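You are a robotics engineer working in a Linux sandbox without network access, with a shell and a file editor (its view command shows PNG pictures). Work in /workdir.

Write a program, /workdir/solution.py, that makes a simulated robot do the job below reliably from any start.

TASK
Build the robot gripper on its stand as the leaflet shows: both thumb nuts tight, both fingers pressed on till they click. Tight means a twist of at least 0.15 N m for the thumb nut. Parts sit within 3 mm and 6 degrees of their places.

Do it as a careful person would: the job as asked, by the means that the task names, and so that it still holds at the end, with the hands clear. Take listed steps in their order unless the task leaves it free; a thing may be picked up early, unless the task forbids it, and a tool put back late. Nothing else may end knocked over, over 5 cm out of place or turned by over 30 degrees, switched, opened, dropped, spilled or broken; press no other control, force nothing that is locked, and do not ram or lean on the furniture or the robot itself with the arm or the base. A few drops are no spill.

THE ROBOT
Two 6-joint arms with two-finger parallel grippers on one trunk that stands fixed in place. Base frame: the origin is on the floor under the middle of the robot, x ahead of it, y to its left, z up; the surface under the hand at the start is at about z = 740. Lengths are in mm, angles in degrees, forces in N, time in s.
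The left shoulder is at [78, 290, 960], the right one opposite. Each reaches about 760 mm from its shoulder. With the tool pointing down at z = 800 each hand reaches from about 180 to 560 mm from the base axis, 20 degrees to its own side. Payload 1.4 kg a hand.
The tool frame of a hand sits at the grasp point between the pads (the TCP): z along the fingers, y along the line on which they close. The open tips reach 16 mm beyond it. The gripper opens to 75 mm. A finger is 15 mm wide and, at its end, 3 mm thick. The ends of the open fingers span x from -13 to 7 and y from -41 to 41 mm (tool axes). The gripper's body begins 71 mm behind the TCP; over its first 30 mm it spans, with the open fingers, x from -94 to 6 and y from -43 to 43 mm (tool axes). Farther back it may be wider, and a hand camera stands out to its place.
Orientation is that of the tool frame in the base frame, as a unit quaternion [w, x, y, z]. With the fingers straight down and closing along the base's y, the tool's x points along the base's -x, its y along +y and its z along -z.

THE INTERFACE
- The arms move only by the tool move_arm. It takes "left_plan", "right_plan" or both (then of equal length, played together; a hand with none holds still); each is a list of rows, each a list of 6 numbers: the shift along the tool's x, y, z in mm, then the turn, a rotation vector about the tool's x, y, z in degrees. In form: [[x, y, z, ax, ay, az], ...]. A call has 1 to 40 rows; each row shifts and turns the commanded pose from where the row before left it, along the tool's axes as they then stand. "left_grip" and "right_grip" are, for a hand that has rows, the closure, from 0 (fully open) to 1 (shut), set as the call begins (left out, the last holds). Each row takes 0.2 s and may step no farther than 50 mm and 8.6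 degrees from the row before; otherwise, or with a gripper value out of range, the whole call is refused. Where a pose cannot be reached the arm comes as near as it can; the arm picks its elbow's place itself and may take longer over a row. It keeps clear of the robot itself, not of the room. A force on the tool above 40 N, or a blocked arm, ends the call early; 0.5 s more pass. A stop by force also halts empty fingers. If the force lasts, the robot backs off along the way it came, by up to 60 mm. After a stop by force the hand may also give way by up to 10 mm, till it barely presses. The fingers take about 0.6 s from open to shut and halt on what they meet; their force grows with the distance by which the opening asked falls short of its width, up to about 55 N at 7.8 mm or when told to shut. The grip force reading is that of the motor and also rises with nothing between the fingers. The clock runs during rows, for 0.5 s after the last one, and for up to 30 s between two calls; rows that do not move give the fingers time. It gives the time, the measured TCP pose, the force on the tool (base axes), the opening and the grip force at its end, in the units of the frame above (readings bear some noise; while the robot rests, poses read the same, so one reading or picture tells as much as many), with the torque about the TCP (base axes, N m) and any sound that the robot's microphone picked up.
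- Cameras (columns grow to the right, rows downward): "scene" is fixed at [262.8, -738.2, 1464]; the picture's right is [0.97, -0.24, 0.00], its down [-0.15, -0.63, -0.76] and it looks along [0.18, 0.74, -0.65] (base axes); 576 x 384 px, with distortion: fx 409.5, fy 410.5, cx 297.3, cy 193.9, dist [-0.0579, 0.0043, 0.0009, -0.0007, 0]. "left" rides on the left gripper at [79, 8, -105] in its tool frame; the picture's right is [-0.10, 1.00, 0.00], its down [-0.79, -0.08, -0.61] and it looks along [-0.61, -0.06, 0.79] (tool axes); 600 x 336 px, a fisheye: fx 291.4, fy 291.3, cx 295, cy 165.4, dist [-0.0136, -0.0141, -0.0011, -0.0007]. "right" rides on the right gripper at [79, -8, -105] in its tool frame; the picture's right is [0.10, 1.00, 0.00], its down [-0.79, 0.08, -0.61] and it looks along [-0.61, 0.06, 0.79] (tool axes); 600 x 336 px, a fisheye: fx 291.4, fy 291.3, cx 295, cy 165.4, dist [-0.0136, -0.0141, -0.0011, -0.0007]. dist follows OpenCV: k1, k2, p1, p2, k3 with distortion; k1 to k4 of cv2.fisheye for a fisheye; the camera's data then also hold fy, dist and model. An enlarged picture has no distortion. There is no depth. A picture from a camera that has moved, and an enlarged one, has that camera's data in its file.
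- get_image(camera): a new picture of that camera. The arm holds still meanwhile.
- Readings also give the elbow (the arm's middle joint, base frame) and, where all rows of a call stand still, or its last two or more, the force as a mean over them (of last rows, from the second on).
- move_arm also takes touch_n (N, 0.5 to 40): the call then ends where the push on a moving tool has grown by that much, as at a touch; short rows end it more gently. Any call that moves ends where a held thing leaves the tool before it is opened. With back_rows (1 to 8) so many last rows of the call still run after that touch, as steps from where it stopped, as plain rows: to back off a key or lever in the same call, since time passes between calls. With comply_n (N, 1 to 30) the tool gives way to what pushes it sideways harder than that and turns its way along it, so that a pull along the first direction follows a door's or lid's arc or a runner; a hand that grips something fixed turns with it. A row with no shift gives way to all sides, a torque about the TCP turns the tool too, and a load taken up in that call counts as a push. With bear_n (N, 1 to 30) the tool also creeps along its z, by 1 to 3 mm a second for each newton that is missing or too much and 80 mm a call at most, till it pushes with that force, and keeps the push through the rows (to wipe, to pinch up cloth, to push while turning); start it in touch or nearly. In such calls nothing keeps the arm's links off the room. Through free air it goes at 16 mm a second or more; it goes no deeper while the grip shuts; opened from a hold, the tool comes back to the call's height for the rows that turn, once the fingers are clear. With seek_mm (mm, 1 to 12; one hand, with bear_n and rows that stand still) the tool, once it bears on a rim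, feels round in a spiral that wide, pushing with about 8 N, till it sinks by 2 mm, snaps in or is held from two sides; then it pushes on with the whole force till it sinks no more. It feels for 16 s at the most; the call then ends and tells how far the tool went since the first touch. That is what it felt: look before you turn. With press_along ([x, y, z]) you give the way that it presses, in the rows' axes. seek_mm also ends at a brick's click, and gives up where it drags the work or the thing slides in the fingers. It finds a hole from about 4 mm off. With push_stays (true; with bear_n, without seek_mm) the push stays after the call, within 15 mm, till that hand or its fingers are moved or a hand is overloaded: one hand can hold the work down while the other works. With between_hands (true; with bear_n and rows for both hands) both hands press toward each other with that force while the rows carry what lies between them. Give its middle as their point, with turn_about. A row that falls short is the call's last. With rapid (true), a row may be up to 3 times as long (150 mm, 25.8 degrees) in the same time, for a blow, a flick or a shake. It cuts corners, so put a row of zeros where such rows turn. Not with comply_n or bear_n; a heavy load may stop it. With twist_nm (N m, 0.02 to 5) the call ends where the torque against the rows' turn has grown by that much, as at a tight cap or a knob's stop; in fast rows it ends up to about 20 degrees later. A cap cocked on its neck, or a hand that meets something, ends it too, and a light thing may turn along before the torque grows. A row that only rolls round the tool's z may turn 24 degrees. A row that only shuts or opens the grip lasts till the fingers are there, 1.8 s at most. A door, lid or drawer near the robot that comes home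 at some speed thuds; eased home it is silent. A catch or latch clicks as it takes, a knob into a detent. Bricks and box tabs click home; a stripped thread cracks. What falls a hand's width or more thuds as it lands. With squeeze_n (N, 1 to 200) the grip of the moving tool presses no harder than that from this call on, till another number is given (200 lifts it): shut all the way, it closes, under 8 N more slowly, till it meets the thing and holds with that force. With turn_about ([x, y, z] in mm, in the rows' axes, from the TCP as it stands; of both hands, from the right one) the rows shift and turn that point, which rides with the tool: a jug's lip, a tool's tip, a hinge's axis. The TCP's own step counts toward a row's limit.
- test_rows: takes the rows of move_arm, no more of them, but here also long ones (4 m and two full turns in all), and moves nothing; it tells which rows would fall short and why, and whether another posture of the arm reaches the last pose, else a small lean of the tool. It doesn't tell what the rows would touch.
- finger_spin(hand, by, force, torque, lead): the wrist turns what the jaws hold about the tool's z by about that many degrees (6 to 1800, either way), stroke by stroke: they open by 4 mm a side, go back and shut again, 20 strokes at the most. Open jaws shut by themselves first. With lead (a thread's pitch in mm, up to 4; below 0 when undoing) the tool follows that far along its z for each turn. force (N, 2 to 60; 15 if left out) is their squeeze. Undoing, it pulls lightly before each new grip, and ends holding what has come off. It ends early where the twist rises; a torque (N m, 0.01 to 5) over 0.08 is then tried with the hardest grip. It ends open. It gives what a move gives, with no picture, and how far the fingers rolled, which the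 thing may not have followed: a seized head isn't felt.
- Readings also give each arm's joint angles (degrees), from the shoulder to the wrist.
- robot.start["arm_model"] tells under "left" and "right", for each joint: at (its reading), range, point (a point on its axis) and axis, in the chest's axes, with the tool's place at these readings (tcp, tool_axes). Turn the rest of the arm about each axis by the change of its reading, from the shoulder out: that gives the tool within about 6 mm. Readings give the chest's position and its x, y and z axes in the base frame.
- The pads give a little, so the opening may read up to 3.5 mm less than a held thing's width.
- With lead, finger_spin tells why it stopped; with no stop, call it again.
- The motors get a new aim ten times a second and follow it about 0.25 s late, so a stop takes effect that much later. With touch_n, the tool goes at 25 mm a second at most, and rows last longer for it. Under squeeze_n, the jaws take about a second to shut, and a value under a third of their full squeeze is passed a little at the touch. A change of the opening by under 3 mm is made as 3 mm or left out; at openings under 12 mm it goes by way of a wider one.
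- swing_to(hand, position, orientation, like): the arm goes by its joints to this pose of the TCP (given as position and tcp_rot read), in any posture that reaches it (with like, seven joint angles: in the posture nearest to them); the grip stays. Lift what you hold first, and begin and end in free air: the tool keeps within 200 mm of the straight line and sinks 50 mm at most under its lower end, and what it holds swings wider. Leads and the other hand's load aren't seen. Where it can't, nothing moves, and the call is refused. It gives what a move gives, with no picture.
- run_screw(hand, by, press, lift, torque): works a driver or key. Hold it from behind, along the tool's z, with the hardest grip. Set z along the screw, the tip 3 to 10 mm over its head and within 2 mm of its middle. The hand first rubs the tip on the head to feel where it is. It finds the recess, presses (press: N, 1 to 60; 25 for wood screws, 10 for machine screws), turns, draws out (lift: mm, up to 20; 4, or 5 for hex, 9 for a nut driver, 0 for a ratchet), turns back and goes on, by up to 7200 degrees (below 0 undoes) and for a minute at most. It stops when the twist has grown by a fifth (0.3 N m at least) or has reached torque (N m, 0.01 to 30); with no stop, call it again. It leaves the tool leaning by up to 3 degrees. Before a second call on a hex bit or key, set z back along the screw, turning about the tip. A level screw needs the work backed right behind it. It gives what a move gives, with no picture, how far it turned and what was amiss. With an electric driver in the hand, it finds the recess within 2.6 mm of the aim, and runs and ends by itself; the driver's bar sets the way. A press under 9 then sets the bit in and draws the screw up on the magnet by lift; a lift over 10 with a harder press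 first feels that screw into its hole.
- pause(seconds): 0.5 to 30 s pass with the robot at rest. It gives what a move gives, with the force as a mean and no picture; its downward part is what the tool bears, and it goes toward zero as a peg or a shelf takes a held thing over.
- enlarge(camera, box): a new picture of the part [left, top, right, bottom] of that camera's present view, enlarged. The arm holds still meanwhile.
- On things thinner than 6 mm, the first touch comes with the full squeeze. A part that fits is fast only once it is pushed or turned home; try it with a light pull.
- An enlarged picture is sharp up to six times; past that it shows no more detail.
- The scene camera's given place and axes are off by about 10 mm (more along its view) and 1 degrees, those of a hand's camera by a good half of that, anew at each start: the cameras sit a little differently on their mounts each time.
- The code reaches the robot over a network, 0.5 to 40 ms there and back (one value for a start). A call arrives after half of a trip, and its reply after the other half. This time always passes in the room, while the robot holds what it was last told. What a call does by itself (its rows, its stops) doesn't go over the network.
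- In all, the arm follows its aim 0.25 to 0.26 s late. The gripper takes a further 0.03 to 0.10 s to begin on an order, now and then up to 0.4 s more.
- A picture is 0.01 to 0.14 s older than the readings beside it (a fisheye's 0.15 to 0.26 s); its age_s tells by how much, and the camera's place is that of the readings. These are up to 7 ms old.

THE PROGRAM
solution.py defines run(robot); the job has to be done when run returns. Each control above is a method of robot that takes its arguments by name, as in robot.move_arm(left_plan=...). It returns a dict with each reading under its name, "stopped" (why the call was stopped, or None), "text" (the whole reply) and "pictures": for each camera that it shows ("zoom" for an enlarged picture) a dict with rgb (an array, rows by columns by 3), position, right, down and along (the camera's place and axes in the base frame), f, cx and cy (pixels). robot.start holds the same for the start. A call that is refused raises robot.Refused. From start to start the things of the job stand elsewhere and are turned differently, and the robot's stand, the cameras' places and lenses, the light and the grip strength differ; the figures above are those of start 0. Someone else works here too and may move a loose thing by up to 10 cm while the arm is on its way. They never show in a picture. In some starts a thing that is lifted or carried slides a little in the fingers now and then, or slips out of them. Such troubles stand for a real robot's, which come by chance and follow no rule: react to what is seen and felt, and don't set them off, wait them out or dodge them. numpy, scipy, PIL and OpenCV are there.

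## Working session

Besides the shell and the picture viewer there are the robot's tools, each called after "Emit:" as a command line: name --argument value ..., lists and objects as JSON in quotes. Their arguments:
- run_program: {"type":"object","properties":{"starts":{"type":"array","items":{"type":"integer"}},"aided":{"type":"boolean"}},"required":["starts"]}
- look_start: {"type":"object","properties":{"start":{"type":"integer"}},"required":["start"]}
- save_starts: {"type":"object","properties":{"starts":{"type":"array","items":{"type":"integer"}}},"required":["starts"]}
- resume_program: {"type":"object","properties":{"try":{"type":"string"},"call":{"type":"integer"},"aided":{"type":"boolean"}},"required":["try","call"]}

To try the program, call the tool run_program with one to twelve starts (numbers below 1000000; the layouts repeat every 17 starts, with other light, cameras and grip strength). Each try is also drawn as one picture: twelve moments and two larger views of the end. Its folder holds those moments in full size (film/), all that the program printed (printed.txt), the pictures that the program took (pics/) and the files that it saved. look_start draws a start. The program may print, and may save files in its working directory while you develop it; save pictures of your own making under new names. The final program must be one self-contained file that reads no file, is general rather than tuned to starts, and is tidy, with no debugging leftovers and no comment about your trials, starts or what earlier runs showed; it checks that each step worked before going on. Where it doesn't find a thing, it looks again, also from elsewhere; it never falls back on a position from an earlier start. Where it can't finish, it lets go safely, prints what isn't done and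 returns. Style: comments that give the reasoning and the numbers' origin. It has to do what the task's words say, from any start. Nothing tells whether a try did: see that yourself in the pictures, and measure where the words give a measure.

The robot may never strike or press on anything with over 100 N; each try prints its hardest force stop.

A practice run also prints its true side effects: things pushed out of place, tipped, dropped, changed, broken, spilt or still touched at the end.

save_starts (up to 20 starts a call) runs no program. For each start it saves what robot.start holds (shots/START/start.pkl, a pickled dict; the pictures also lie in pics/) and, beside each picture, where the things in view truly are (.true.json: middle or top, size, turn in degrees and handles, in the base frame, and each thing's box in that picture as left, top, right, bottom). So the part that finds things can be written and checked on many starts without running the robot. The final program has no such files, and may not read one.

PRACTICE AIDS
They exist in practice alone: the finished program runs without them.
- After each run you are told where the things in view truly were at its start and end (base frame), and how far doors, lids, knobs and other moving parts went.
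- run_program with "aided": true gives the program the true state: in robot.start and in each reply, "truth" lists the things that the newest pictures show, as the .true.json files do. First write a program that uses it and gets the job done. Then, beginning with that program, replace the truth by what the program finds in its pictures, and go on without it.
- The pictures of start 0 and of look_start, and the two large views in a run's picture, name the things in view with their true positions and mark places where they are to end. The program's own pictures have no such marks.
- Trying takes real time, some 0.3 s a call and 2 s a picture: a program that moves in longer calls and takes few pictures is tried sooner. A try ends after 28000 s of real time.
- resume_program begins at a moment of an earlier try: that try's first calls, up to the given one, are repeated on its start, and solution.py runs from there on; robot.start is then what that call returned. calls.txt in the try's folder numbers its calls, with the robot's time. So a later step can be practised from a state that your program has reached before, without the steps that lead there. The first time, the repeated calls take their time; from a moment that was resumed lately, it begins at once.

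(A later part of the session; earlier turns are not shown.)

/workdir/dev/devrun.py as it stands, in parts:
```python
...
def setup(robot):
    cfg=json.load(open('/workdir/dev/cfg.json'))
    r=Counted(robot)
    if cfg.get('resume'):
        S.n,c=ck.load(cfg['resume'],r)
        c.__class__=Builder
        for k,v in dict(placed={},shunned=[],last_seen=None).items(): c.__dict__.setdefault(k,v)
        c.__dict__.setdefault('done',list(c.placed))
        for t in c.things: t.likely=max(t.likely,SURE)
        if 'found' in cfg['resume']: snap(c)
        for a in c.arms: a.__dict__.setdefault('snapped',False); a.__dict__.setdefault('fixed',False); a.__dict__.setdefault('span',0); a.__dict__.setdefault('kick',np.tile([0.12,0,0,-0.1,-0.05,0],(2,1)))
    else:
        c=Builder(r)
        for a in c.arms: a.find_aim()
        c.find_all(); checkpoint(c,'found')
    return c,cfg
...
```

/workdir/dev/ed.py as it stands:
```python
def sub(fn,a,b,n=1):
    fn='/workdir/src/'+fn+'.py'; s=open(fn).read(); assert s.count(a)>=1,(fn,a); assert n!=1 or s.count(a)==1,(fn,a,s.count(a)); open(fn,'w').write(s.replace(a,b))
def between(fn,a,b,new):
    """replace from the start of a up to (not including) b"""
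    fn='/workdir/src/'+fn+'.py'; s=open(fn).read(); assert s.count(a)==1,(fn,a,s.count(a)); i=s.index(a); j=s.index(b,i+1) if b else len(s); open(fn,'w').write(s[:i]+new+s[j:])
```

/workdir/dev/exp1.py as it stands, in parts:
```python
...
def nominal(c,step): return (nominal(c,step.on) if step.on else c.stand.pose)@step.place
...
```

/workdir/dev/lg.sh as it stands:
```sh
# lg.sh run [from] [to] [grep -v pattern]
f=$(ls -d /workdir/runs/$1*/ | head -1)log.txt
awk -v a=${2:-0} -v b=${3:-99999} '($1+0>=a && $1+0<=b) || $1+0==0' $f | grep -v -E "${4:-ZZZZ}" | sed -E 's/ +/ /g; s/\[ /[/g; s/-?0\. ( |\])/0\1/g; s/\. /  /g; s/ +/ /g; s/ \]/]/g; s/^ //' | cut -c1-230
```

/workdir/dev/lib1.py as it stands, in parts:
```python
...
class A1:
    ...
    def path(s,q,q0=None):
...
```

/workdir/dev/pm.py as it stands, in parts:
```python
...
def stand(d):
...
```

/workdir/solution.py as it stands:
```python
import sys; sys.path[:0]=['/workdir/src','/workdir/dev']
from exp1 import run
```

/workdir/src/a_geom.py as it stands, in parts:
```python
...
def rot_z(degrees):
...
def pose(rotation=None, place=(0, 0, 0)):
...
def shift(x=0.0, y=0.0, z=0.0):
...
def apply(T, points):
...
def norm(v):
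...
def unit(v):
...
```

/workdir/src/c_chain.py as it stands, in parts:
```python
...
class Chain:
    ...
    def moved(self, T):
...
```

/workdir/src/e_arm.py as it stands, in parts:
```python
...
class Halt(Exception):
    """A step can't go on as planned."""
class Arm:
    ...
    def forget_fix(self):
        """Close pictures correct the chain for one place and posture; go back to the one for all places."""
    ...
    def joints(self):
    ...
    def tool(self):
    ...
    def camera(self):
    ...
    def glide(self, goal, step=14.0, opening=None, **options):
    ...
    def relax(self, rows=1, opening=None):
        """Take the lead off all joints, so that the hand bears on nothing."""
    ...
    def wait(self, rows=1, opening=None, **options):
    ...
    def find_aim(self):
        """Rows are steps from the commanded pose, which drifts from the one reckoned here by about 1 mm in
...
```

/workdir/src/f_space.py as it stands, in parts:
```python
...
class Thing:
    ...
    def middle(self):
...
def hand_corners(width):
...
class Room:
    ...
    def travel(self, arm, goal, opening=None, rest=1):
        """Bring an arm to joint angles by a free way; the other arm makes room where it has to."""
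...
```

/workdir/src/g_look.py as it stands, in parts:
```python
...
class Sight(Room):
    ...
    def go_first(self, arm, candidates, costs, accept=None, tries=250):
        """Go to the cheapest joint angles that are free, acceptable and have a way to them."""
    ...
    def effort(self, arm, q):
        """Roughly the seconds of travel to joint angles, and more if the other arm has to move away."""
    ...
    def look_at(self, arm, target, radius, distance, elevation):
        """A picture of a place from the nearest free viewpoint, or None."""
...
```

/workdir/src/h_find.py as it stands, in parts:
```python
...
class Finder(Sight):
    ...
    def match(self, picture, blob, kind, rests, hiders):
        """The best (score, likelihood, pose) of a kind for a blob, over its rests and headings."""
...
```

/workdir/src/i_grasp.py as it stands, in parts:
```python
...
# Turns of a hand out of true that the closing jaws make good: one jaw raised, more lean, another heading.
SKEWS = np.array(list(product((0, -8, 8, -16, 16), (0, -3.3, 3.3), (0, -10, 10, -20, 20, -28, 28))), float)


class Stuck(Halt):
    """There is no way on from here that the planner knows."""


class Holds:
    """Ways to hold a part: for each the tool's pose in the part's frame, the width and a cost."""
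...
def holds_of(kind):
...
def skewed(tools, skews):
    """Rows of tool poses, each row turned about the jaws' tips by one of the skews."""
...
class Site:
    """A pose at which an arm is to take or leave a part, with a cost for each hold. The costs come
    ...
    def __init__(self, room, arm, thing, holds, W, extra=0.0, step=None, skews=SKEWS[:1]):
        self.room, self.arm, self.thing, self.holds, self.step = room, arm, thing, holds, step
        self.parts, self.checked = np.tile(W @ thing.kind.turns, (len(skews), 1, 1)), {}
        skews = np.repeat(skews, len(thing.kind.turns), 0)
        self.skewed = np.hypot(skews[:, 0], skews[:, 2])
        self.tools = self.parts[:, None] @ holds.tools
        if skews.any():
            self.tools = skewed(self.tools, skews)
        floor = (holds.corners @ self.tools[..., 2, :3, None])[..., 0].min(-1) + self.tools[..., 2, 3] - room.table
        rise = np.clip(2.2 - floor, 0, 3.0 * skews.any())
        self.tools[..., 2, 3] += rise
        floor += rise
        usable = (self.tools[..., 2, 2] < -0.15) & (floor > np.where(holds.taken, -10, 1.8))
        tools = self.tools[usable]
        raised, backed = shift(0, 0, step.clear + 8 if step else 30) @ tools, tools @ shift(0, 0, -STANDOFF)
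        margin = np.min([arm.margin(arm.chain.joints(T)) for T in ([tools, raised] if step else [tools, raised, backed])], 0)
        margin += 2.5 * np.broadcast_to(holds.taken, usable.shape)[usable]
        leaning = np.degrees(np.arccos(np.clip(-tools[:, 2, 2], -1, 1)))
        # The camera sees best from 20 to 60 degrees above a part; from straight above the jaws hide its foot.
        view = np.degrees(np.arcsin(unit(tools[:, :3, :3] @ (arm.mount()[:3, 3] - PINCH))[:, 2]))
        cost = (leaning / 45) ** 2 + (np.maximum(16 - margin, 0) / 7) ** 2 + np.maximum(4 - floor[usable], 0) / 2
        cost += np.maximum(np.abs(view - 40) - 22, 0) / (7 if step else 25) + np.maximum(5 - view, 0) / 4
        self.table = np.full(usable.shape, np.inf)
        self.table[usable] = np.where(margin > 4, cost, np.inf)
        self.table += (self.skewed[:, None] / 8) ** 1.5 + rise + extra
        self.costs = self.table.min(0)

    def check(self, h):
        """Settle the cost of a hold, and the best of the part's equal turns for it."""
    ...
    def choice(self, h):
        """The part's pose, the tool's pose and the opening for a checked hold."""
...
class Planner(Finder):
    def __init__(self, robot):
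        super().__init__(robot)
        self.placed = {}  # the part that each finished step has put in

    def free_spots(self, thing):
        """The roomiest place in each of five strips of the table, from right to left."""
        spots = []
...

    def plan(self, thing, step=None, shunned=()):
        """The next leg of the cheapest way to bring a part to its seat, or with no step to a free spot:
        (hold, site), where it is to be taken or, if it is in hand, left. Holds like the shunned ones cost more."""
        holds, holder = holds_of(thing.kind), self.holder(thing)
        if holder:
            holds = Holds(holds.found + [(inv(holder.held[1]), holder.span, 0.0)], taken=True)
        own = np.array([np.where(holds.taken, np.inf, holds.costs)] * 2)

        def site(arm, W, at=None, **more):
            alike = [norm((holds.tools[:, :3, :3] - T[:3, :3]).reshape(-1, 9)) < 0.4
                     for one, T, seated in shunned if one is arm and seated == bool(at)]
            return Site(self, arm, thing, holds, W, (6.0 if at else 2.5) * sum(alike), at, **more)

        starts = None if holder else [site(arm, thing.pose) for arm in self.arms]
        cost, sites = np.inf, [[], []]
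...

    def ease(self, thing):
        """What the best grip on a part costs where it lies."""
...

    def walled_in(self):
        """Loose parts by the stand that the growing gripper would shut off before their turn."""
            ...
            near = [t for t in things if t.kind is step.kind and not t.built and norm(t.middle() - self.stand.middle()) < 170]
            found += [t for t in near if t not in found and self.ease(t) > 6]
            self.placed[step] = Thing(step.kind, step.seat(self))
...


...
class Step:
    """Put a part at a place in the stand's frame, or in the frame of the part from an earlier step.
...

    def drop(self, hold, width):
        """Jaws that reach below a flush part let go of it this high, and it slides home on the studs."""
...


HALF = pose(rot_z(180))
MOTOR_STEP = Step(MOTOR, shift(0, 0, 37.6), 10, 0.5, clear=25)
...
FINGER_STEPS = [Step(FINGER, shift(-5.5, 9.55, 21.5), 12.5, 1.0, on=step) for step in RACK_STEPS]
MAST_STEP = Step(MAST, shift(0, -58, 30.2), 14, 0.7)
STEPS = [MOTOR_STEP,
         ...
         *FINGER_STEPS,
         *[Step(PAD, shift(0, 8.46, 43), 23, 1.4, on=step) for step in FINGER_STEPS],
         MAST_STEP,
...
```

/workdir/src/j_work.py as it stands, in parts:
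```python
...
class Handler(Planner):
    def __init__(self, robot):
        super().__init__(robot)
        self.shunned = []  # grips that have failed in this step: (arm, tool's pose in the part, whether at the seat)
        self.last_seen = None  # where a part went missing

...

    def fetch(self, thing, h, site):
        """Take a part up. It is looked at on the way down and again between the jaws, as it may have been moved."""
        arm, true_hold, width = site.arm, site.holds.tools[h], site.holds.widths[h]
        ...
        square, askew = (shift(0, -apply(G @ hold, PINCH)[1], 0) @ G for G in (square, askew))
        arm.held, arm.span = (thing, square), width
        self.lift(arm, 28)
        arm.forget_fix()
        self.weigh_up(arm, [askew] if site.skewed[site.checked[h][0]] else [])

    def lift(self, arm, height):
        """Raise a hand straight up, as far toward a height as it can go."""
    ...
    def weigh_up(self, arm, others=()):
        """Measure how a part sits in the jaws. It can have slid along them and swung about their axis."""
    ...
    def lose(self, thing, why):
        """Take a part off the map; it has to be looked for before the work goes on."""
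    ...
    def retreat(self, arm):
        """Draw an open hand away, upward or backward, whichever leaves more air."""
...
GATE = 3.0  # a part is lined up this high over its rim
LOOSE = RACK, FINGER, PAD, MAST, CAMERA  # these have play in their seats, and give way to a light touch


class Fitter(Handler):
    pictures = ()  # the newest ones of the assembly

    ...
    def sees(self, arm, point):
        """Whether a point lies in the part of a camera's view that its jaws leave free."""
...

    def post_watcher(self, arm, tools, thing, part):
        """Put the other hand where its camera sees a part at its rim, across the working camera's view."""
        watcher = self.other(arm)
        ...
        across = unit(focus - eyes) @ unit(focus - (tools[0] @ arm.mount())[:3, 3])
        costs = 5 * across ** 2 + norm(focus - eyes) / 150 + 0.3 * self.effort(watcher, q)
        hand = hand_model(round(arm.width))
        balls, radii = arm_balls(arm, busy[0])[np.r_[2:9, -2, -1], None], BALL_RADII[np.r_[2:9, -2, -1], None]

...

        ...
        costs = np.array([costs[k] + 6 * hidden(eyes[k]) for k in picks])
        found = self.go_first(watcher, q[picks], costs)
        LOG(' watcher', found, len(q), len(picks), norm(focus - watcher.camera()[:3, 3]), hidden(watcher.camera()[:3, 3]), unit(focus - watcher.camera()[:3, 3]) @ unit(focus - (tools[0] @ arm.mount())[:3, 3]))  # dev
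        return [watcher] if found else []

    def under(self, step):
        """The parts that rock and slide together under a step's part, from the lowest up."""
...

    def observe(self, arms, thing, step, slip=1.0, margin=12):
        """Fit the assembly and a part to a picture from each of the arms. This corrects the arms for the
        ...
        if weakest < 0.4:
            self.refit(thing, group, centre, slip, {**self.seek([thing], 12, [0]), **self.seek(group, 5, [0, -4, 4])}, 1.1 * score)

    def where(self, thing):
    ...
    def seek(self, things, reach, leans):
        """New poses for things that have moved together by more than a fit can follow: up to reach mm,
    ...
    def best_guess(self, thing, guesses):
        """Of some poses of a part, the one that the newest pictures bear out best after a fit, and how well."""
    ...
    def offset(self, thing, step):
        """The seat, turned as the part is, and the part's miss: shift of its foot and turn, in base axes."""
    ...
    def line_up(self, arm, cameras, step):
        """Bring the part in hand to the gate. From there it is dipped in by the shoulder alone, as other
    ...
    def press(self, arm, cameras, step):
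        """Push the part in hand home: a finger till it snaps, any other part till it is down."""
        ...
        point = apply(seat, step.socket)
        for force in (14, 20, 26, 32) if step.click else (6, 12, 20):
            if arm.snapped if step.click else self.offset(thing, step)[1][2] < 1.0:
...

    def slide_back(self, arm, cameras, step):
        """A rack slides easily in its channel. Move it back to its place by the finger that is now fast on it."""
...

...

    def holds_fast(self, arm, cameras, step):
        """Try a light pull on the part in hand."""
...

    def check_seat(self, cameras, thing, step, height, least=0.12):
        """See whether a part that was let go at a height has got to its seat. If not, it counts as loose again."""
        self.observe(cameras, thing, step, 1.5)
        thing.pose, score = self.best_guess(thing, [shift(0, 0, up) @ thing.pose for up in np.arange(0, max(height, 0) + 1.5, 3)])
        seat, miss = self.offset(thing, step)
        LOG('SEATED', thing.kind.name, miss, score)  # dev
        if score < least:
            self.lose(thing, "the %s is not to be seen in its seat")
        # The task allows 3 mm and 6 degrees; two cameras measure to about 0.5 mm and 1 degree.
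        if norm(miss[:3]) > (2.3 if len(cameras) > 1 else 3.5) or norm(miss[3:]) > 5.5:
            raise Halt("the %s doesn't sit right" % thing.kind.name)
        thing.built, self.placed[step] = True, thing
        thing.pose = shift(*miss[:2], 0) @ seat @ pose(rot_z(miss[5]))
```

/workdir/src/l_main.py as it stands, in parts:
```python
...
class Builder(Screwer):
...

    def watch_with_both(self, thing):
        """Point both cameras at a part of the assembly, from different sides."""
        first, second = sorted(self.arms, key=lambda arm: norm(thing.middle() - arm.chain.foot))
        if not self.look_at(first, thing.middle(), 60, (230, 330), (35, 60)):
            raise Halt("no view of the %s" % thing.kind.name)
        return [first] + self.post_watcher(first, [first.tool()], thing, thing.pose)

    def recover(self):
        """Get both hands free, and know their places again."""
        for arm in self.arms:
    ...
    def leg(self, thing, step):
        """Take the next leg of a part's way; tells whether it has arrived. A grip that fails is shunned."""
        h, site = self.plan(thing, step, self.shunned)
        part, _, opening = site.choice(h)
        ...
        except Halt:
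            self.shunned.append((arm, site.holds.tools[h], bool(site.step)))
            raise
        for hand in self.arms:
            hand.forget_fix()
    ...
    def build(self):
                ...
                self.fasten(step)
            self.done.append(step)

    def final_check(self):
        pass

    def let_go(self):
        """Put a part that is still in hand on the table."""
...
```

```bash
cd /workdir; cp -r src /workdir/tmp/src_$(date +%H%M); cd dev; python - <<'EOF'
from ed import *
# --- planner
sub('i_grasp','''SKEWS = np.array(''','''SKEWS = np.array(''')
sub('i_grasp','''

class Stuck(Halt):''','''LOOSE = RACK, FINGER, PAD, MAST, CAMERA  # these have play in their seats, and give way to a light touch
CAPS = PAD, CAMERA  # these slip over the tip of a tall part, which a push would rock


class Stuck(Halt):''')
sub('i_grasp','''        self.table = np.full(usable.shape, np.inf)
''','''        cost += (np.maximum(view - 60, 0) / 8) ** 2 if step and thing.kind in CAPS else 0
        self.table = np.full(usable.shape, np.inf)
''')
sub('i_grasp','''        self.placed = {}  # the part that each finished step has put in
''','''        self.placed = {}  # the part that each finished step has put in
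        self.shunned = []  # grips that have failed in this step: (arm, tool's pose in the part, whether at the seat)
        self.fresh_grip = False  # whether the grip that a hand has now is yet to fail
''')
between('i_grasp','    def plan(self, thing, step=None, shunned=()):','        starts = None if holder','''    def plan(self, thing, step=None):
        """The next leg of the cheapest way to bring a part to its seat, or with no step to a free spot:
        (hold, site), where it is to be taken or, if it is in hand, left. Holds like the shunned ones cost more."""
        holds, holder = holds_of(thing.kind), self.holder(thing)
        if holder:
            holds = Holds(holds.found + [(inv(holder.held[1]), holder.span, 0.0)], taken=True)
        own = np.array([np.where(holds.taken, np.inf, holds.costs)] * 2)

        def site(arm, W, at=None, **more):
            failed = [(thing.kind.turns @ T)[:, None, :3, :3] for one, T, seated in self.shunned if one is arm and seated == bool(at)]
            alike = sum(np.linalg.norm(holds.tools[:, :3, :3] - R, axis=(2, 3)).min(0) < 0.4 for R in failed)
            extra = (REGRASP + 2 if at else 2.5) * alike * ~(holds.taken & self.fresh_grip)
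            return Site(self, arm, thing, holds, W, extra, at, **more)

''')
between('i_grasp','    def ease(self, thing):','    def walled_in','''    def easiest_grip(self, thing):
        """The best grip on a part where it lies: (cost, hold, site)."""
        best = np.inf, None, None
        for arm in self.arms:
            site = Site(self, arm, thing, holds_of(thing.kind), thing.pose)
            for h in np.argsort(site.costs + site.holds.costs):
                if site.costs[h] + site.holds.costs[h] >= best[0]:
                    break
                site.check(h)
                best = min(best, (site.costs[h] + site.holds.costs[h], h, site), key=lambda b: b[0])
        return best

''')
sub('i_grasp','self.ease(t) > 6','self.easiest_grip(t)[0] > 6')
between('i_grasp','    def drop(self, hold, width):','HALF = pose','''    def nominal(self, room):
        """The seat, if all that lies under it were exactly in its place."""
        return (self.on.nominal(room) if self.on else room.stand.pose) @ self.place

    def drop(self, hold, width):
        """The part is let go 2 mm under this height, to slide home by itself: a cap, and a flush part
        in jaws that reach below it. 0 for a part that is pushed home."""
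        if self.flush:
            return max(0.0, 2.0 - apply(hold, hand_corners(width))[:, 2].min())
        return 4.0 if self.kind in CAPS else 0.0


''')
sub('i_grasp','shift(0, 8.46, 43), 23, 1.4','shift(0, 8.46, 43.6), 22.4, 1.4')

# --- handler
sub('j_work','''        self.shunned = []  # grips that have failed in this step: (arm, tool's pose in the part, whether at the seat)
''','')
sub('j_work','''    def fetch(self, thing, h, site):
        """Take a part up. It is looked at on the way down and again between the jaws, as it may have been moved."""''','''    def grip(self, thing, h, site):
        """Shut the jaws on a part. It is looked at on the way down and again between the jaws, as it may have
        been moved. Gives its pose in the tool's frame in case the jaws have not squared it."""''')
sub('j_work','''        arm.held, arm.span = (thing, square), width
        self.lift(arm, 28)
        arm.forget_fix()
        self.weigh_up(arm, [askew] if site.skewed[site.checked[h][0]] else [])
''','''        arm.held, arm.span, self.fresh_grip = (thing, square), width, True
        return askew

    def fetch(self, thing, h, site):
        """Take a part up."""
        askew = self.grip(thing, h, site)
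        self.lift(site.arm, 28)
        site.arm.forget_fix()
        self.weigh_up(site.arm, [askew] if site.skewed[site.checked[h][0]] else [])
''')
sub('j_work','''LOOSE = RACK, FINGER, PAD, MAST, CAMERA  # these have play in their seats, and give way to a light touch
''','')
sub('j_work','''    def post_watcher(self, arm, tools, thing, part):
        """Put the other hand where its camera sees a part at its rim, across the working camera's view."""''','''    def post_watcher(self, arm, tools, thing, part, anew=False):
        """Put the other hand where its camera sees a part at its rim, across the working camera's view;
        anew: from another side than it does now."""''')
sub('j_work','''+ 0.3 * self.effort(watcher, q)
''','''+ 0.3 * self.effort(watcher, q)
        costs += 12 * anew * np.maximum(unit(focus - eyes) @ unit(focus - watcher.camera()[:3, 3]) - 0.6, 0)
''')
sub('j_work','''        found = self.go_first(watcher, q[picks], costs)
''','''        watcher.forget_fix()
        found = self.go_first(watcher, q[picks], costs)
''')
sub('j_work','''    def under(self, step):''','''    def watch_with_both(self, thing):
        """Point both cameras at a part of the assembly, from different sides."""
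        first, second = sorted(self.arms, key=lambda arm: norm(thing.middle() - arm.chain.foot))
        first.forget_fix()
        if not self.look_at(first, thing.middle(), 60, (230, 330), (25, 55)):
            raise Halt("no view of the %s" % thing.kind.name)
        return [first] + self.post_watcher(first, [first.tool()], thing, thing.pose)

    def under(self, step):''')
sub('j_work','self.seek(group, 5, [0, -4, 4])','self.seek(group, 5, [0, -4, 4, -8, 8])')
sub('j_work','(14, 20, 26, 32) if step.click else (6, 12, 20)','(14, 20, 26, 32) if step.click else (6, 12)')
between('j_work','    def slide_back(','    def holds_fast','''    def slide(self, step):
        """How far a finger, and with it its rack, lies from its place along the rack's channel, as a shift."""
        along = self.stand.pose[:3, 0]
        finger = self.where(self.placed[step]) @ np.r_[step.socket, 1]
        return along * (along @ (finger[:3] - apply(step.nominal(self), step.socket)))

    def slide_back(self, arm, cameras, step):
        """A rack slides easily in its channel. Move it back to its place by the finger that is fast on it."""
        rack, finger = self.placed[step.on], arm.held[0]
        for _ in range(4):
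            miss = self.slide(step, finger)
            LOG('  rack off by', miss)  # dev
            if norm(miss) < 1.0:
                break
            before = self.where(finger)
            arm.glide(shift(*-miss) @ arm.tool(), 3, free=False)
            arm.relax()
            rack.pose = shift(*unit(miss) * (unit(miss) @ (self.where(finger) - before)[:3, 3])) @ rack.pose
            self.observe(cameras, finger, step)

    def insert(self, arm, cameras, step, drop, tries):
        """Line the part in hand up and lower it; tells whether it has passed its rim."""
        thing = arm.held[0]
        for _ in range(tries):
            self.line_up(arm, cameras, step)
            trial = max(drop - 2, step.rim - 10)
            height = self.dip(arm, step, trial)
            if height < trial + 3.5 and trial > drop - 2:
                self.dip(arm, step, drop - 2)
            self.observe(cameras, thing, step)
            height = self.offset(thing, step)[1][2]
            LOG(' down', self.offset(thing, step)[1])  # dev
            if height < max(drop + 1.5, step.rim - 4):
                return True
            if arm.lost_aim:
                arm.find_aim()
            self.lift(arm, step.rim + GATE + 2 - height)
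        self.lift(arm, 8)
        return False

    def fit_part(self, arm, step, part, opening):
        """Put the part in hand into its seat, let go, and see whether it sits."""
        thing = arm.held[0]
        over = lambda height: shift(0, 0, height) @ part @ inv(arm.held[1])
        watch = lambda anew=False: self.post_watcher(arm, [over(step.rim + GATE), over(step.clear + 6)], thing,
                                                     shift(0, 0, step.rim + GATE) @ part, anew)
        watcher = watch()
        self.travel(arm, arm.chain.joints(over(step.clear + 6)), rest=0)
        cameras = [arm] + (watcher if watcher and self.sees(watcher[0], part[:3, 3]) else watch())
        arm.find_aim()
        self.weigh_up(arm)
        self.observe([arm], thing, step, 1.5)
        arm.snapped, drop = False, step.drop(inv(arm.held[1]), arm.span)
        if not self.insert(arm, cameras, step, drop, 2):
            cameras = [arm] + watch(anew=True)
            if not self.insert(arm, cameras, step, drop, 3):
                raise Halt("the %s won't go in" % thing.kind.name)
        if drop == 0:
            self.press(arm, cameras, step)
        if step.click:
            if not arm.snapped and not self.holds_fast(arm, cameras, step):
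                raise Halt("the finger hasn't clicked")
            self.slide_back(arm, cameras, step)
        arm.relax()
        arm.wait(2, opening)
        seat, miss = self.offset(thing, step)
        arm.held, thing.pose = None, shift(*miss[:2], 0) @ seat
        self.retreat(arm)
        self.check_seat(cameras, thing, step, miss[2])

''')
sub('j_work','''    def slide(self, step):''','''    def slide(self, step, finger):''')
sub('j_work','''        finger = self.where(self.placed[step]) @ np.r_[step.socket, 1]
        return along * (along @ (finger[:3] - apply(step.nominal(self), step.socket)))''','''        return along * (along @ (apply(self.where(finger), step.socket) - apply(step.nominal(self), step.socket)))''')
between('j_work','    def check_seat(',None,'''    def check_seat(self, cameras, thing, step, height, least=0.12):
        """See whether a part that was let go at a height has got to its seat. If it hasn't by a second
        look from elsewhere either, it counts as loose again."""
        start = thing.pose
        # The task allows 3 mm and 6 degrees; two cameras measure to about 0.5 mm and 1 degree.
        for second, limit in enumerate((2.2, 2.5)):
            if second:
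                thing.pose = start
                cameras = self.watch_with_both(thing)
            self.observe(cameras, thing, step, 1.5)
            thing.pose, score = self.best_guess(thing, [shift(0, 0, up) @ thing.pose for up in np.arange(0, max(height, 0) + 1.5, 3)])
            seat, miss = self.offset(thing, step)
            LOG('SEATED', thing.kind.name, miss, score)  # dev
            if score >= least and norm(miss[:3]) < limit + (len(cameras) < 2) and norm(miss[3:]) < 5.5:
                thing.built, self.placed[step] = True, thing
                thing.pose = shift(*miss[:2], 0) @ seat @ pose(rot_z(miss[5]))
                return
        if score < least:
            self.lose(thing, "the %s is not to be seen in its seat")
        raise Halt("the %s doesn't sit right" % thing.kind.name)
''')

# --- main
between('l_main','    def watch_with_both(','    def recover(','')
sub('l_main','self.plan(thing, step, self.shunned)','self.plan(thing, step)')
sub('l_main','''            self.shunned.append((arm, site.holds.tools[h], bool(site.step)))
''','''            self.shunned.append((arm, site.holds.tools[h], bool(site.step)))
            self.fresh_grip = False
''')
between('l_main','    def final_check(self):','    def let_go','''    def centre_rack(self, step, pad_step):
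        """The later steps may have slid a rack along its channel; if so, bring it back by its finger."""
        finger, pad = self.placed[step], self.placed[pad_step]
        for attempt in range(4):
            try:
                self.recover()
                self.observe(self.watch_with_both(finger), pad, pad_step, 0.7, 25)
                LOG('FINAL', self.slide(step, finger), self.offset(pad, pad_step)[1], self.offset(finger, step)[1])  # dev
                _, h, site = self.easiest_grip(finger)
                if norm(self.slide(step, finger)) < 1.6 or attempt == 3 or not site:
                    break
                arm, (_, tool, opening) = site.arm, site.choice(h)
                arm.forget_fix()
                watcher = self.post_watcher(arm, [tool, tool @ shift(0, 0, -STANDOFF)], finger, finger.pose)
                self.grip(finger, h, site)
                try:
                    self.observe([arm] + watcher, finger, step)
                    self.slide_back(arm, [arm] + watcher, step)
                finally:
                    arm.held = None
                    arm.relax(2, opening)
                pad.pose = pad_step.seat(self)
                self.retreat(arm)
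            except (Halt, self.robot.Refused) as halt:
                LOG('HALT', halt)  # dev
        if norm(self.slide(step, finger)) > 3:
            self.done.remove(step.on)

    def final_check(self):
        for step, pad_step in zip(FINGER_STEPS, PAD_STEPS):
            self.centre_rack(step, pad_step)

''')
sub('l_main','''            self.done.append(step)
''','''            self.done.append(step)
        self.final_check()
''')
sub('i_grasp','''MAST_STEP = Step(''','''PAD_STEPS = [Step(PAD, shift(0, 8.46, 43.6), 22.4, 1.4, on=step) for step in FINGER_STEPS]
MAST_STEP = Step(''')
sub('i_grasp','''         *[Step(PAD, shift(0, 8.46, 43.6), 22.4, 1.4, on=step) for step in FINGER_STEPS],
''','''         *PAD_STEPS,
''')
EOF
sed -i 's/dict(placed={},shunned=\[\],last_seen=None)/dict(placed={},shunned=[],last_seen=None,fresh_grip=False)/' devrun.py
cd ..; sed -i 's/from exp1/from devrun/' solution.py; python -c "
import sys; sys.path[:0]=['src','dev']
import devrun"; cat dev/ck.py; grep -n "import" src/*.py | grep -v "import \*"
```

```text
"""pickling that keeps the identity of module-level kinds and models"""
import pickle, sys
def table():
    import d_shapes as D
    t={}
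    for n,v in vars(D).items():
        if isinstance(v,D.Kind) and n.isupper(): t[n]=v; t.setdefault(n+'.model',v.model)
        elif isinstance(v,D.Model) and n.isupper(): t[n]=v
    G=sys.modules.get('i_grasp')
    for k,st in enumerate(G.STEPS if G else ()): t['step%d'%k]=st
    return t
def dump(obj,fn,robot=None):
    import d_shapes as D
    ids={id(v):k for k,v in reversed(list(table().items()))}
    class P(pickle.Pickler):
        def persistent_id(self,o):
            if robot is not None and o is robot: return 'robot'
            return ids.get(id(o))
    with open(fn,'wb') as f: P(f).dump(obj)
def load(fn,robot=None):
    t=table(); t['robot']=robot
    class U(pickle.Unpickler):
        def persistent_load(self,k): return t[k]
    with open(fn,'rb') as f: return U(f).load()
src/a_geom.py:1:import cv2
src/a_geom.py:2:import numpy as np
src/a_geom.py:3:from scipy.spatial import ConvexHull
src/a_geom.py:4:from scipy.spatial.transform import Rotation
src/a_geom.py:7:from devlog import LOG, KEEP, DATA, S  # dev
src/b_fit.py:2:from functools import cached_property
src/c_chain.py:2:from copy import copy
src/d_shapes.py:2:from functools import lru_cache
src/devlog.py:1:import numpy as np, pickle, os
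src/devlog.py:13:    import cv2, ck
src/f_space.py:2:from itertools import islice, product
src/g_look.py:2:from scipy.optimize import least_squares
```

```bash
cd /workdir; cat > dev/build.py <<'EOF'
"""concatenate the modules into one file without the dev lines"""
import re,glob,sys
HEAD=open('/workdir/dev/head.txt').read()
out=[]
for fn in sorted(glob.glob('/workdir/src/[a-z]_*.py')):
    lines=[l for l in open(fn).read().split('\n') if not l.rstrip().endswith('# dev') and not re.match(r'(from \S+ import |import )',l)]
    out.append('\n'.join(lines).strip('\n'))
s=HEAD.rstrip('\n')+'\n\n\n'+'\n\n\n'.join(out)+'\n'
s=re.sub(r'\n{4,}','\n\n\n',s)
s=re.sub(r'\n{3}(?= )','\n\n',s)
open(sys.argv[1],'w').write(s)
compile(s,'solution','exec')
print(len(s.split('\n')),'lines; longest',max(map(len,s.split('\n'))))
EOF
cat > dev/head.txt <<'EOF'
"""Builds the robot gripper on its stand, in the order of the leaflet.

The hands' cameras do all the measuring: solid models of the kit are fitted to the edges in enlarged
pictures. The stand gives the arms' errors; a planner chooses the grips; both cameras watch each part
go in; and every step is checked before the next one begins. Lengths are in mm, angles in degrees.
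"""
from copy import copy
from functools import cached_property, lru_cache
from itertools import islice, product

import cv2
import numpy as np
from scipy.optimize import least_squares
from scipy.spatial import ConvexHull
from scipy.spatial.transform import Rotation
EOF
python dev/build.py tmp/sol.py; python -c "
import sys; sys.path.insert(0,'tmp'); import sol"; echo '{"resume":null,"until":17}' > dev/cfg.json; cat solution.py; df -h /workdir | tail -1; du -sh runs
```

```text
import sys; sys.path[:0]=['/workdir/src','/workdir/dev']
from devrun import run
/dev/vda        252G  3.9G   78G   5% /
2.3G	runs
Traceback (most recent call last):
  File "/workdir/dev/build.py", line 12, in <module>
    compile(s,'solution','exec')
    ~~~~~~~^^^^^^^^^^^^^^^^^^^^^
  File "solution", line 2780
    if norm(self.slide(step, finger)) > 3:
IndentationError: expected an indented block after 'except' statement on line 2779
Traceback (most recent call last):
  File "<string>", line 2, in <module>
    import sys; sys.path.insert(0,'tmp'); import sol
                                          ^^^^^^^^^^
  File "/workdir/tmp/sol.py", line 2780
    if norm(self.slide(step, finger)) > 3:
IndentationError: expected an indented block after 'except' statement on line 2779
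```

Emit:
run_program --starts '[103,106,107,110]'

```text
start 103: the program ran to its end; ended at 1243 s after 879 calls; force stops 0; side effects: none; picture: runs/042_start103/film.png
truly, at the start (base frame, mm): gear motor middle [286.0, -205.0, 769.0], turned 149.0 degrees; driver board middle [474.0, 117.0, 764.0], turned -113.0 degrees; capacitor middle [356.0, -200.0, 755.0], turned 72.0 degrees; gripper shell middle [661.0, 236.0, 763.0], turned 7.0 degrees; guide deck middle [268.0, 281.0, 748.0], turned 2.0 degrees; brass pinion middle [225.0, -96.0, 750.0], turned 13.0 degrees; slotted cover middle [545.0, -455.0, 761.0], turned -69.0 degrees; toothed rack middle [358.0, 434.0, 757.0], turned 41.0 degrees; finger pad middle [298.0, -129.0, 753.0], turned -1.0 degrees; toothed rack middle [248.0, 124.0, 757.0], turned 175.0 degrees; finger pad middle [344.0, -266.0, 753.0], turned -142.0 degrees; camera mast middle [454.0, 70.0, 776.0], turned -113.0 degrees; wrist camera middle [340.0, -511.0, 752.0], turned -135.0 degrees; thumb nut middle [535.0, -106.0, 749.0], turned -179.0 degrees; gripper finger middle [267.0, -302.0, 748.0], turned 178.0 degrees; thumb nut middle [479.0, -85.0, 749.0], turned 47.0 degrees
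truly, at the end (base frame, mm): gear motor middle [415.0, -96.0, 808.0], turned 57.0 degrees; driver board middle [416.0, -64.0, 797.0], turned -90.0 degrees; capacitor middle [415.0, -127.0, 794.0], turned -141.0 degrees; gripper shell middle [415.0, -95.0, 799.0], turned -90.0 degrees; guide deck middle [415.0, -96.0, 830.0], turned -90.0 degrees; brass pinion middle [415.0, -95.0, 838.0], turned 151.0 degrees; slotted cover middle [416.0, -96.0, 841.0], turned 90.0 degrees; toothed rack middle [432.0, -112.0, 845.0], turned 90.0 degrees; finger pad middle [414.0, -117.0, 906.0], turned -90.0 degrees; toothed rack middle [398.0, -78.0, 845.0], turned -91.0 degrees; finger pad middle [420.0, -72.0, 905.0], turned -90.0 degrees; camera mast middle [357.0, -95.0, 802.0], turned -90.0 degrees; wrist camera middle [357.0, -95.0, 835.0], turned -90.0 degrees; thumb nut middle [415.0, -34.0, 853.0], turned 40.0 degrees; gripper finger middle [423.0, -117.0, 882.0], turned 90.0 degrees; thumb nut middle [415.0, -156.0, 853.0], turned -85.0 degrees
done 17

start 106: the program ran to its end; ended at 1452 s after 1080 calls; force stops 0; side effects: gripper pad1 is still touched; picture: runs/042_start106/film.png
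truly, at the start (base frame, mm): gear motor middle [404.0, -16.0, 769.0], turned -89.0 degrees; driver board middle [515.0, 148.0, 764.0], turned -126.0 degrees; capacitor middle [470.0, 40.0, 755.0], turned -145.0 degrees; gripper shell middle [631.0, 332.0, 763.0], turned -126.0 degrees; guide deck middle [451.0, 403.0, 748.0], turned -22.0 degrees; brass pinion middle [308.0, 243.0, 750.0], turned -151.0 degrees; slotted cover middle [497.0, -430.0, 761.0], turned -111.0 degrees; toothed rack middle [331.0, 60.0, 757.0], turned 41.0 degrees; finger pad middle [343.0, -55.0, 753.0], turned -70.0 degrees; toothed rack middle [306.0, 332.0, 757.0], turned 91.0 degrees; finger pad middle [327.0, -464.0, 753.0], turned -41.0 degrees; camera mast middle [485.0, 107.0, 776.0], turned -126.0 degrees; wrist camera middle [563.0, -143.0, 752.0], turned 8.0 degrees; thumb nut middle [415.0, -258.0, 749.0], turned 47.0 degrees; gripper finger middle [514.0, -293.0, 748.0], turned 4.0 degrees; thumb nut middle [303.0, -393.0, 749.0], turned 34.0 degrees
truly, at the end (base frame, mm): gear motor middle [465.0, -44.0, 808.0], turned -115.0 degrees; driver board middle [466.0, -13.0, 797.0], turned 90.0 degrees; capacitor middle [465.0, -77.0, 794.0], turned 92.0 degrees; gripper shell middle [465.0, -45.0, 799.0], turned 90.0 degrees; guide deck middle [464.0, -45.0, 830.0], turned -90.0 degrees; brass pinion middle [464.0, -44.0, 838.0], turned 112.0 degrees; slotted cover middle [465.0, -45.0, 841.0], turned -89.0 degrees; toothed rack middle [448.0, -29.0, 845.0], turned -90.0 degrees; finger pad middle [470.0, -24.0, 905.0], turned 91.0 degrees; toothed rack middle [482.0, -61.0, 845.0], turned 90.0 degrees; finger pad middle [360.0, -330.0, 779.0], turned -49.0 degrees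; camera mast middle [485.0, 107.0, 776.0], turned -126.0 degrees; wrist camera middle [563.0, -143.0, 752.0], turned 8.0 degrees; thumb nut middle [465.0, 16.0, 853.0], turned -110.0 degrees; gripper finger middle [473.0, -66.0, 882.0], turned 89.0 degrees; thumb nut middle [465.0, -106.0, 853.0], turned -25.0 degrees
done 14

start 107: the program ran to its end; ended at 496 s after 400 calls; force stops 0; side effects: gripper cover is still touched; picture: runs/042_start107/film.png
truly, at the start (base frame, mm): gear motor middle [244.0, 161.0, 769.0], turned 76.0 degrees; driver board middle [555.0, 206.0, 764.0], turned -61.0 degrees; capacitor middle [448.0, 449.0, 755.0], turned 139.0 degrees; gripper shell middle [458.0, 331.0, 763.0], turned -160.0 degrees; guide deck middle [329.0, 498.0, 748.0], turned 99.0 degrees; brass pinion middle [244.0, 324.0, 750.0], turned -100.0 degrees; slotted cover middle [433.0, -214.0, 761.0], turned -107.0 degrees; toothed rack middle [255.0, 259.0, 757.0], turned 136.0 degrees; finger pad middle [349.0, -208.0, 753.0], turned 48.0 degrees; toothed rack middle [313.0, 37.0, 757.0], turned 75.0 degrees; finger pad middle [702.0, -257.0, 753.0], turned 99.0 degrees; camera mast middle [580.0, 162.0, 776.0], turned -61.0 degrees; wrist camera middle [531.0, -176.0, 752.0], turned 69.0 degrees; thumb nut middle [417.0, 244.0, 749.0], turned -29.0 degrees; gripper finger middle [372.0, -29.0, 748.0], turned -85.0 degrees; thumb nut middle [493.0, -68.0, 749.0], turned 116.0 degrees
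truly, at the end (base frame, mm): gear motor middle [464.0, 55.0, 808.0], turned -15.0 degrees; driver board middle [465.0, 86.0, 797.0], turned -90.0 degrees; capacitor middle [465.0, 23.0, 794.0], turned 50.0 degrees; gripper shell middle [465.0, 55.0, 799.0], turned 90.0 degrees; guide deck middle [465.0, 55.0, 830.0], turned -90.0 degrees; brass pinion middle [465.0, 55.0, 838.0], turned 161.0 degrees; slotted cover middle [430.0, -214.0, 787.0], turned -106.0 degrees; toothed rack middle [482.0, 40.0, 845.0], turned 90.0 degrees; finger pad middle [349.0, -208.0, 753.0], turned 48.0 degrees; toothed rack middle [448.0, 72.0, 845.0], turned -90.0 degrees; finger pad middle [702.0, -257.0, 753.0], turned 99.0 degrees; camera mast middle [579.0, 161.0, 776.0], turned -61.0 degrees; wrist camera middle [531.0, -176.0, 752.0], turned 69.0 degrees; thumb nut middle [417.0, 244.0, 749.0], turned -29.0 degrees; gripper finger middle [372.0, -29.0, 748.0], turned -85.0 degrees; thumb nut middle [493.0, -68.0, 749.0], turned 116.0 degrees
done 8

start 110: the program ran to its end; ended at 1251 s after 919 calls; force stops 0; side effects: none; picture: runs/042_start110/film.png
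truly, at the start (base frame, mm): gear motor middle [534.0, -172.0, 769.0], turned -170.0 degrees; driver board middle [439.0, 147.0, 764.0], turned -88.0 degrees; capacitor middle [504.0, -28.0, 755.0], turned -115.0 degrees; gripper shell middle [441.0, 347.0, 763.0], turned -47.0 degrees; guide deck middle [308.0, 395.0, 748.0], turned -96.0 degrees; brass pinion middle [536.0, 126.0, 750.0], turned 58.0 degrees; slotted cover middle [602.0, -343.0, 761.0], turned -121.0 degrees; toothed rack middle [203.0, 375.0, 757.0], turned 107.0 degrees; finger pad middle [210.0, -438.0, 753.0], turned -43.0 degrees; toothed rack middle [386.0, 102.0, 757.0], turned -90.0 degrees; finger pad middle [427.0, -443.0, 753.0], turned 40.0 degrees; camera mast middle [441.0, 97.0, 776.0], turned -88.0 degrees; wrist camera middle [276.0, -363.0, 752.0], turned 160.0 degrees; thumb nut middle [266.0, -202.0, 749.0], turned -112.0 degrees; gripper finger middle [241.0, 4.0, 748.0], turned 53.0 degrees; thumb nut middle [444.0, -137.0, 749.0], turned -41.0 degrees
truly, at the end (base frame, mm): driver board middle [415.0, -13.0, 797.0], turned -90.0 degrees; capacitor middle [415.0, -77.0, 794.0], turned -132.0 degrees; gripper shell middle [414.0, -46.0, 799.0], turned -90.0 degrees; guide deck middle [414.0, -45.0, 830.0], turned 90.0 degrees; brass pinion middle [414.0, -45.0, 838.0], turned -170.0 degrees; slotted cover middle [415.0, -45.0, 841.0], turned -90.0 degrees; toothed rack middle [431.0, -62.0, 845.0], turned 90.0 degrees; finger pad middle [410.0, -67.0, 905.0], turned -89.0 degrees; toothed rack middle [398.0, -29.0, 845.0], turned -91.0 degrees; finger pad middle [420.0, -24.0, 905.0], turned 89.0 degrees; camera mast middle [357.0, -45.0, 802.0], turned -89.0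 degrees; wrist camera middle [357.0, -45.0, 835.0], turned -89.0 degrees; thumb nut middle [415.0, -106.0, 853.0], turned 111.0 degrees; gripper finger middle [420.0, -67.0, 882.0], turned 89.0 degrees; thumb nut middle [415.0, 16.0, 853.0], turned 169.0 degrees; gripper finger middle [410.0, -24.0, 882.0], turned -90.0 degrees
done 17
```

```bash
cd /workdir; for s in 106 107; do echo == $s; sh dev/lg.sh 042_start$s 0 9999 'nudge|gate|blob|review|observe|guesses|hover|at grip| shut|watcher|dip to| down|in hand|stroke|checkpoint' | tail -32; done
```

```text
== 106
927 1256.1 TEXT [heard: snap]
930 1257.0 pressed 14 True [0.2 -0.83 0.37 0.17 0.18 -0.13]
930 1257.0 rack off by [0 -0.01 0]
935 1261.3 SEATED finger [0.22 -0.66 0.34 0.45 0.63 -0.59] 0.72
935 1261.3 plan finger pad@[345, -55, 752]/0.81 2.88 [[l [345 -55.] 23 30 0.44] [l seat 23 31 2.44]]
948 1279.2 plan finger pad@[344, -56, 752]/0.81 3.30 [[l seat 23 29 3.30]]
979 1312.2 HALT out of the left arm's reach
979 1312.2 plan finger pad@[468, -26, 926]/0.81 11.66 [[l [340 280.] 23 28 0.40] [r [340 280.] 23 40 1.00] [r seat 23 40 3.25]]
985 1327.9 plan finger pad@[340, 280, 752]/0.81 4.26 [[r [340 280.] 23 40 1.00] [r seat 23 40 3.25]]
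991 1338.0 HALT the finger pad is not where it was
995 1347.5 plan finger pad@[328, 267, 747]/0.74 15.04 [[l [335 278.] 23 30 4.17] [l seat 23 60 10.10]]
1007 1364.3 plan finger pad@[332, 266, 747]/0.74 10.06 [[l seat 23 60 10.06]]
1046 1399.2 SEATED finger pad [0.44 -0.56 0.27 -2.19 0.37 -0.6] 0.59
1046 1399.2 plan finger pad@[328, -464, 752]/0.92 2.04 [[r [328 -464.] 16 20 0.20] [r seat 16 20 1.84]]
1056 1412.1 plan finger pad@[325, -470, 752]/0.92 10.40 [[r [340 -340.] 16 32 1.44] [r [340 -340.] 23 20 0.20] [r seat 23 19 1.77]]
1062 1423.8 plan finger pad@[340, -340, 752]/0.92 1.96 [[r [340 -340.] 23 20 0.20] [r seat 23 19 1.77]]
1067 1430.8 HALT the finger pad is not where it was
1070 1435.5 plan finger pad@[363, -330, 752]/0.87 27.58 [[r [363 -330.] 16 37 4.50 skew 10.00] [r [340 267.] 16 50 4.17] [l [340 267.] 16 40 3.52] [l seat 16 50 5.91]]
1080 1452.1 Traceback (most recent call last):
File "/workdir/dev/devrun.py", line 33, in run
c.bring(step.kind,step)
~~~~~~~^^^^^^^^^^^^^^^^
File "/workdir/src/l_main.py", line 88, in bring
if self.leg(thing, step):
~~~~~~~~^^^^^^^^^^^^^
File "/workdir/src/l_main.py", line 53, in leg
h, site = self.plan(thing, step)
~~~~~~~~~^^^^^^^^^^^^^
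File "/workdir/src/i_grasp.py", line 195, in plan
raise Stuck("no grip brings the %s to its place" % thing.kind.name)
i_grasp.Stuck: no grip brings the finger pad to its place

== 107
204 268.0 plan shell@[552, 299, 763]/0.97 1.85 [[l [552 299.] 56 40 0.85] [l seat 56 40 1.01]]
214 278.9 plan shell@[550, 299, 763]/0.97 1.07 [[l seat 56 40 1.07]]
238 302.7 SEATED shell [0.1 0.07 -0.06 0.05 0.17 0.13] 0.76
238 302.7 plan deck@[328, 497, 748]/0.66 1.99 [[l [328 497.] 56 10 0.27] [l seat 56 10 1.72]]
246 317.5 plan deck@[330, 498, 748]/0.66 2.11 [[l seat 56 10 2.11]]
271 344.4 SEATED deck [0.07 0.18 -0.06 0.14 0.04 0.13] 0.77
271 344.4 plan pinion@[245, 325, 750]/0.77 2.67 [[l [245 325.] 14 10 0.95] [l seat 14 10 1.72]]
279 355.3 plan pinion@[247, 324, 750]/0.77 1.64 [[l seat 14 10 1.64]]
303 384.2 SEATED pinion [-0.64 0.39 0.03 0.01 0.26 0] 0.57
303 384.2 plan rack@[315, 38, 757]/0.84 2.25 [[l [315 38.] 8 0 0.00] [l seat 8 0 1.25]]
311 393.8 plan rack@[315, 38, 757]/0.84 0.57 [[l seat 8 0 0.57]]
335 419.1 SEATED rack [0.13 0.91 0.15 0.1 -0.35 -0.01] 0.64
335 419.1 plan rack@[254, 260, 757]/0.85 8.98 [[l [254 260.] 8 10 0.35] [l [300 340.] 8 10 0.23] [l [300 340.] 8 20 0.20] [l seat 8 20 0.21]]
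343 432.2 plan rack@[257, 259, 757]/0.85 8.62 [[l [300 340.] 8 10 0.22] [l [300 340.] 8 20 0.20] [l seat 8 20 0.21]]
350 443.8 plan rack@[300, 340, 757]/0.85 1.40 [[l [300 340.] 8 20 0.20] [l seat 8 20 0.21]]
358 453.4 plan rack@[300, 340, 757]/0.85 0.19 [[l seat 8 20 0.19]]
388 483.6 SEATED rack [-0.36 1.63 0.23 -0.16 -0.09 0.1] 0.65
388 483.6 plan cover@[435, -213, 761]/0.90 7.07 [[r [435 -213.] 56 50 2.21] [r seat 56 50 4.86]]
400 496.4 Traceback (most recent call last):
File "/workdir/dev/devrun.py", line 33, in run
c.bring(step.kind,step)
~~~~~~~^^^^^^^^^^^^^^^^
File "/workdir/src/l_main.py", line 88, in bring
if self.leg(thing, step):
~~~~~~~~^^^^^^^^^^^^^
File "/workdir/src/l_main.py", line 53, in leg
h, site = self.plan(thing, step)
~~~~~~~~~^^^^^^^^^^^^^
File "/workdir/src/i_grasp.py", line 195, in plan
raise Stuck("no grip brings the %s to its place" % thing.kind.name)
i_grasp.Stuck: no grip brings the cover to its place
```

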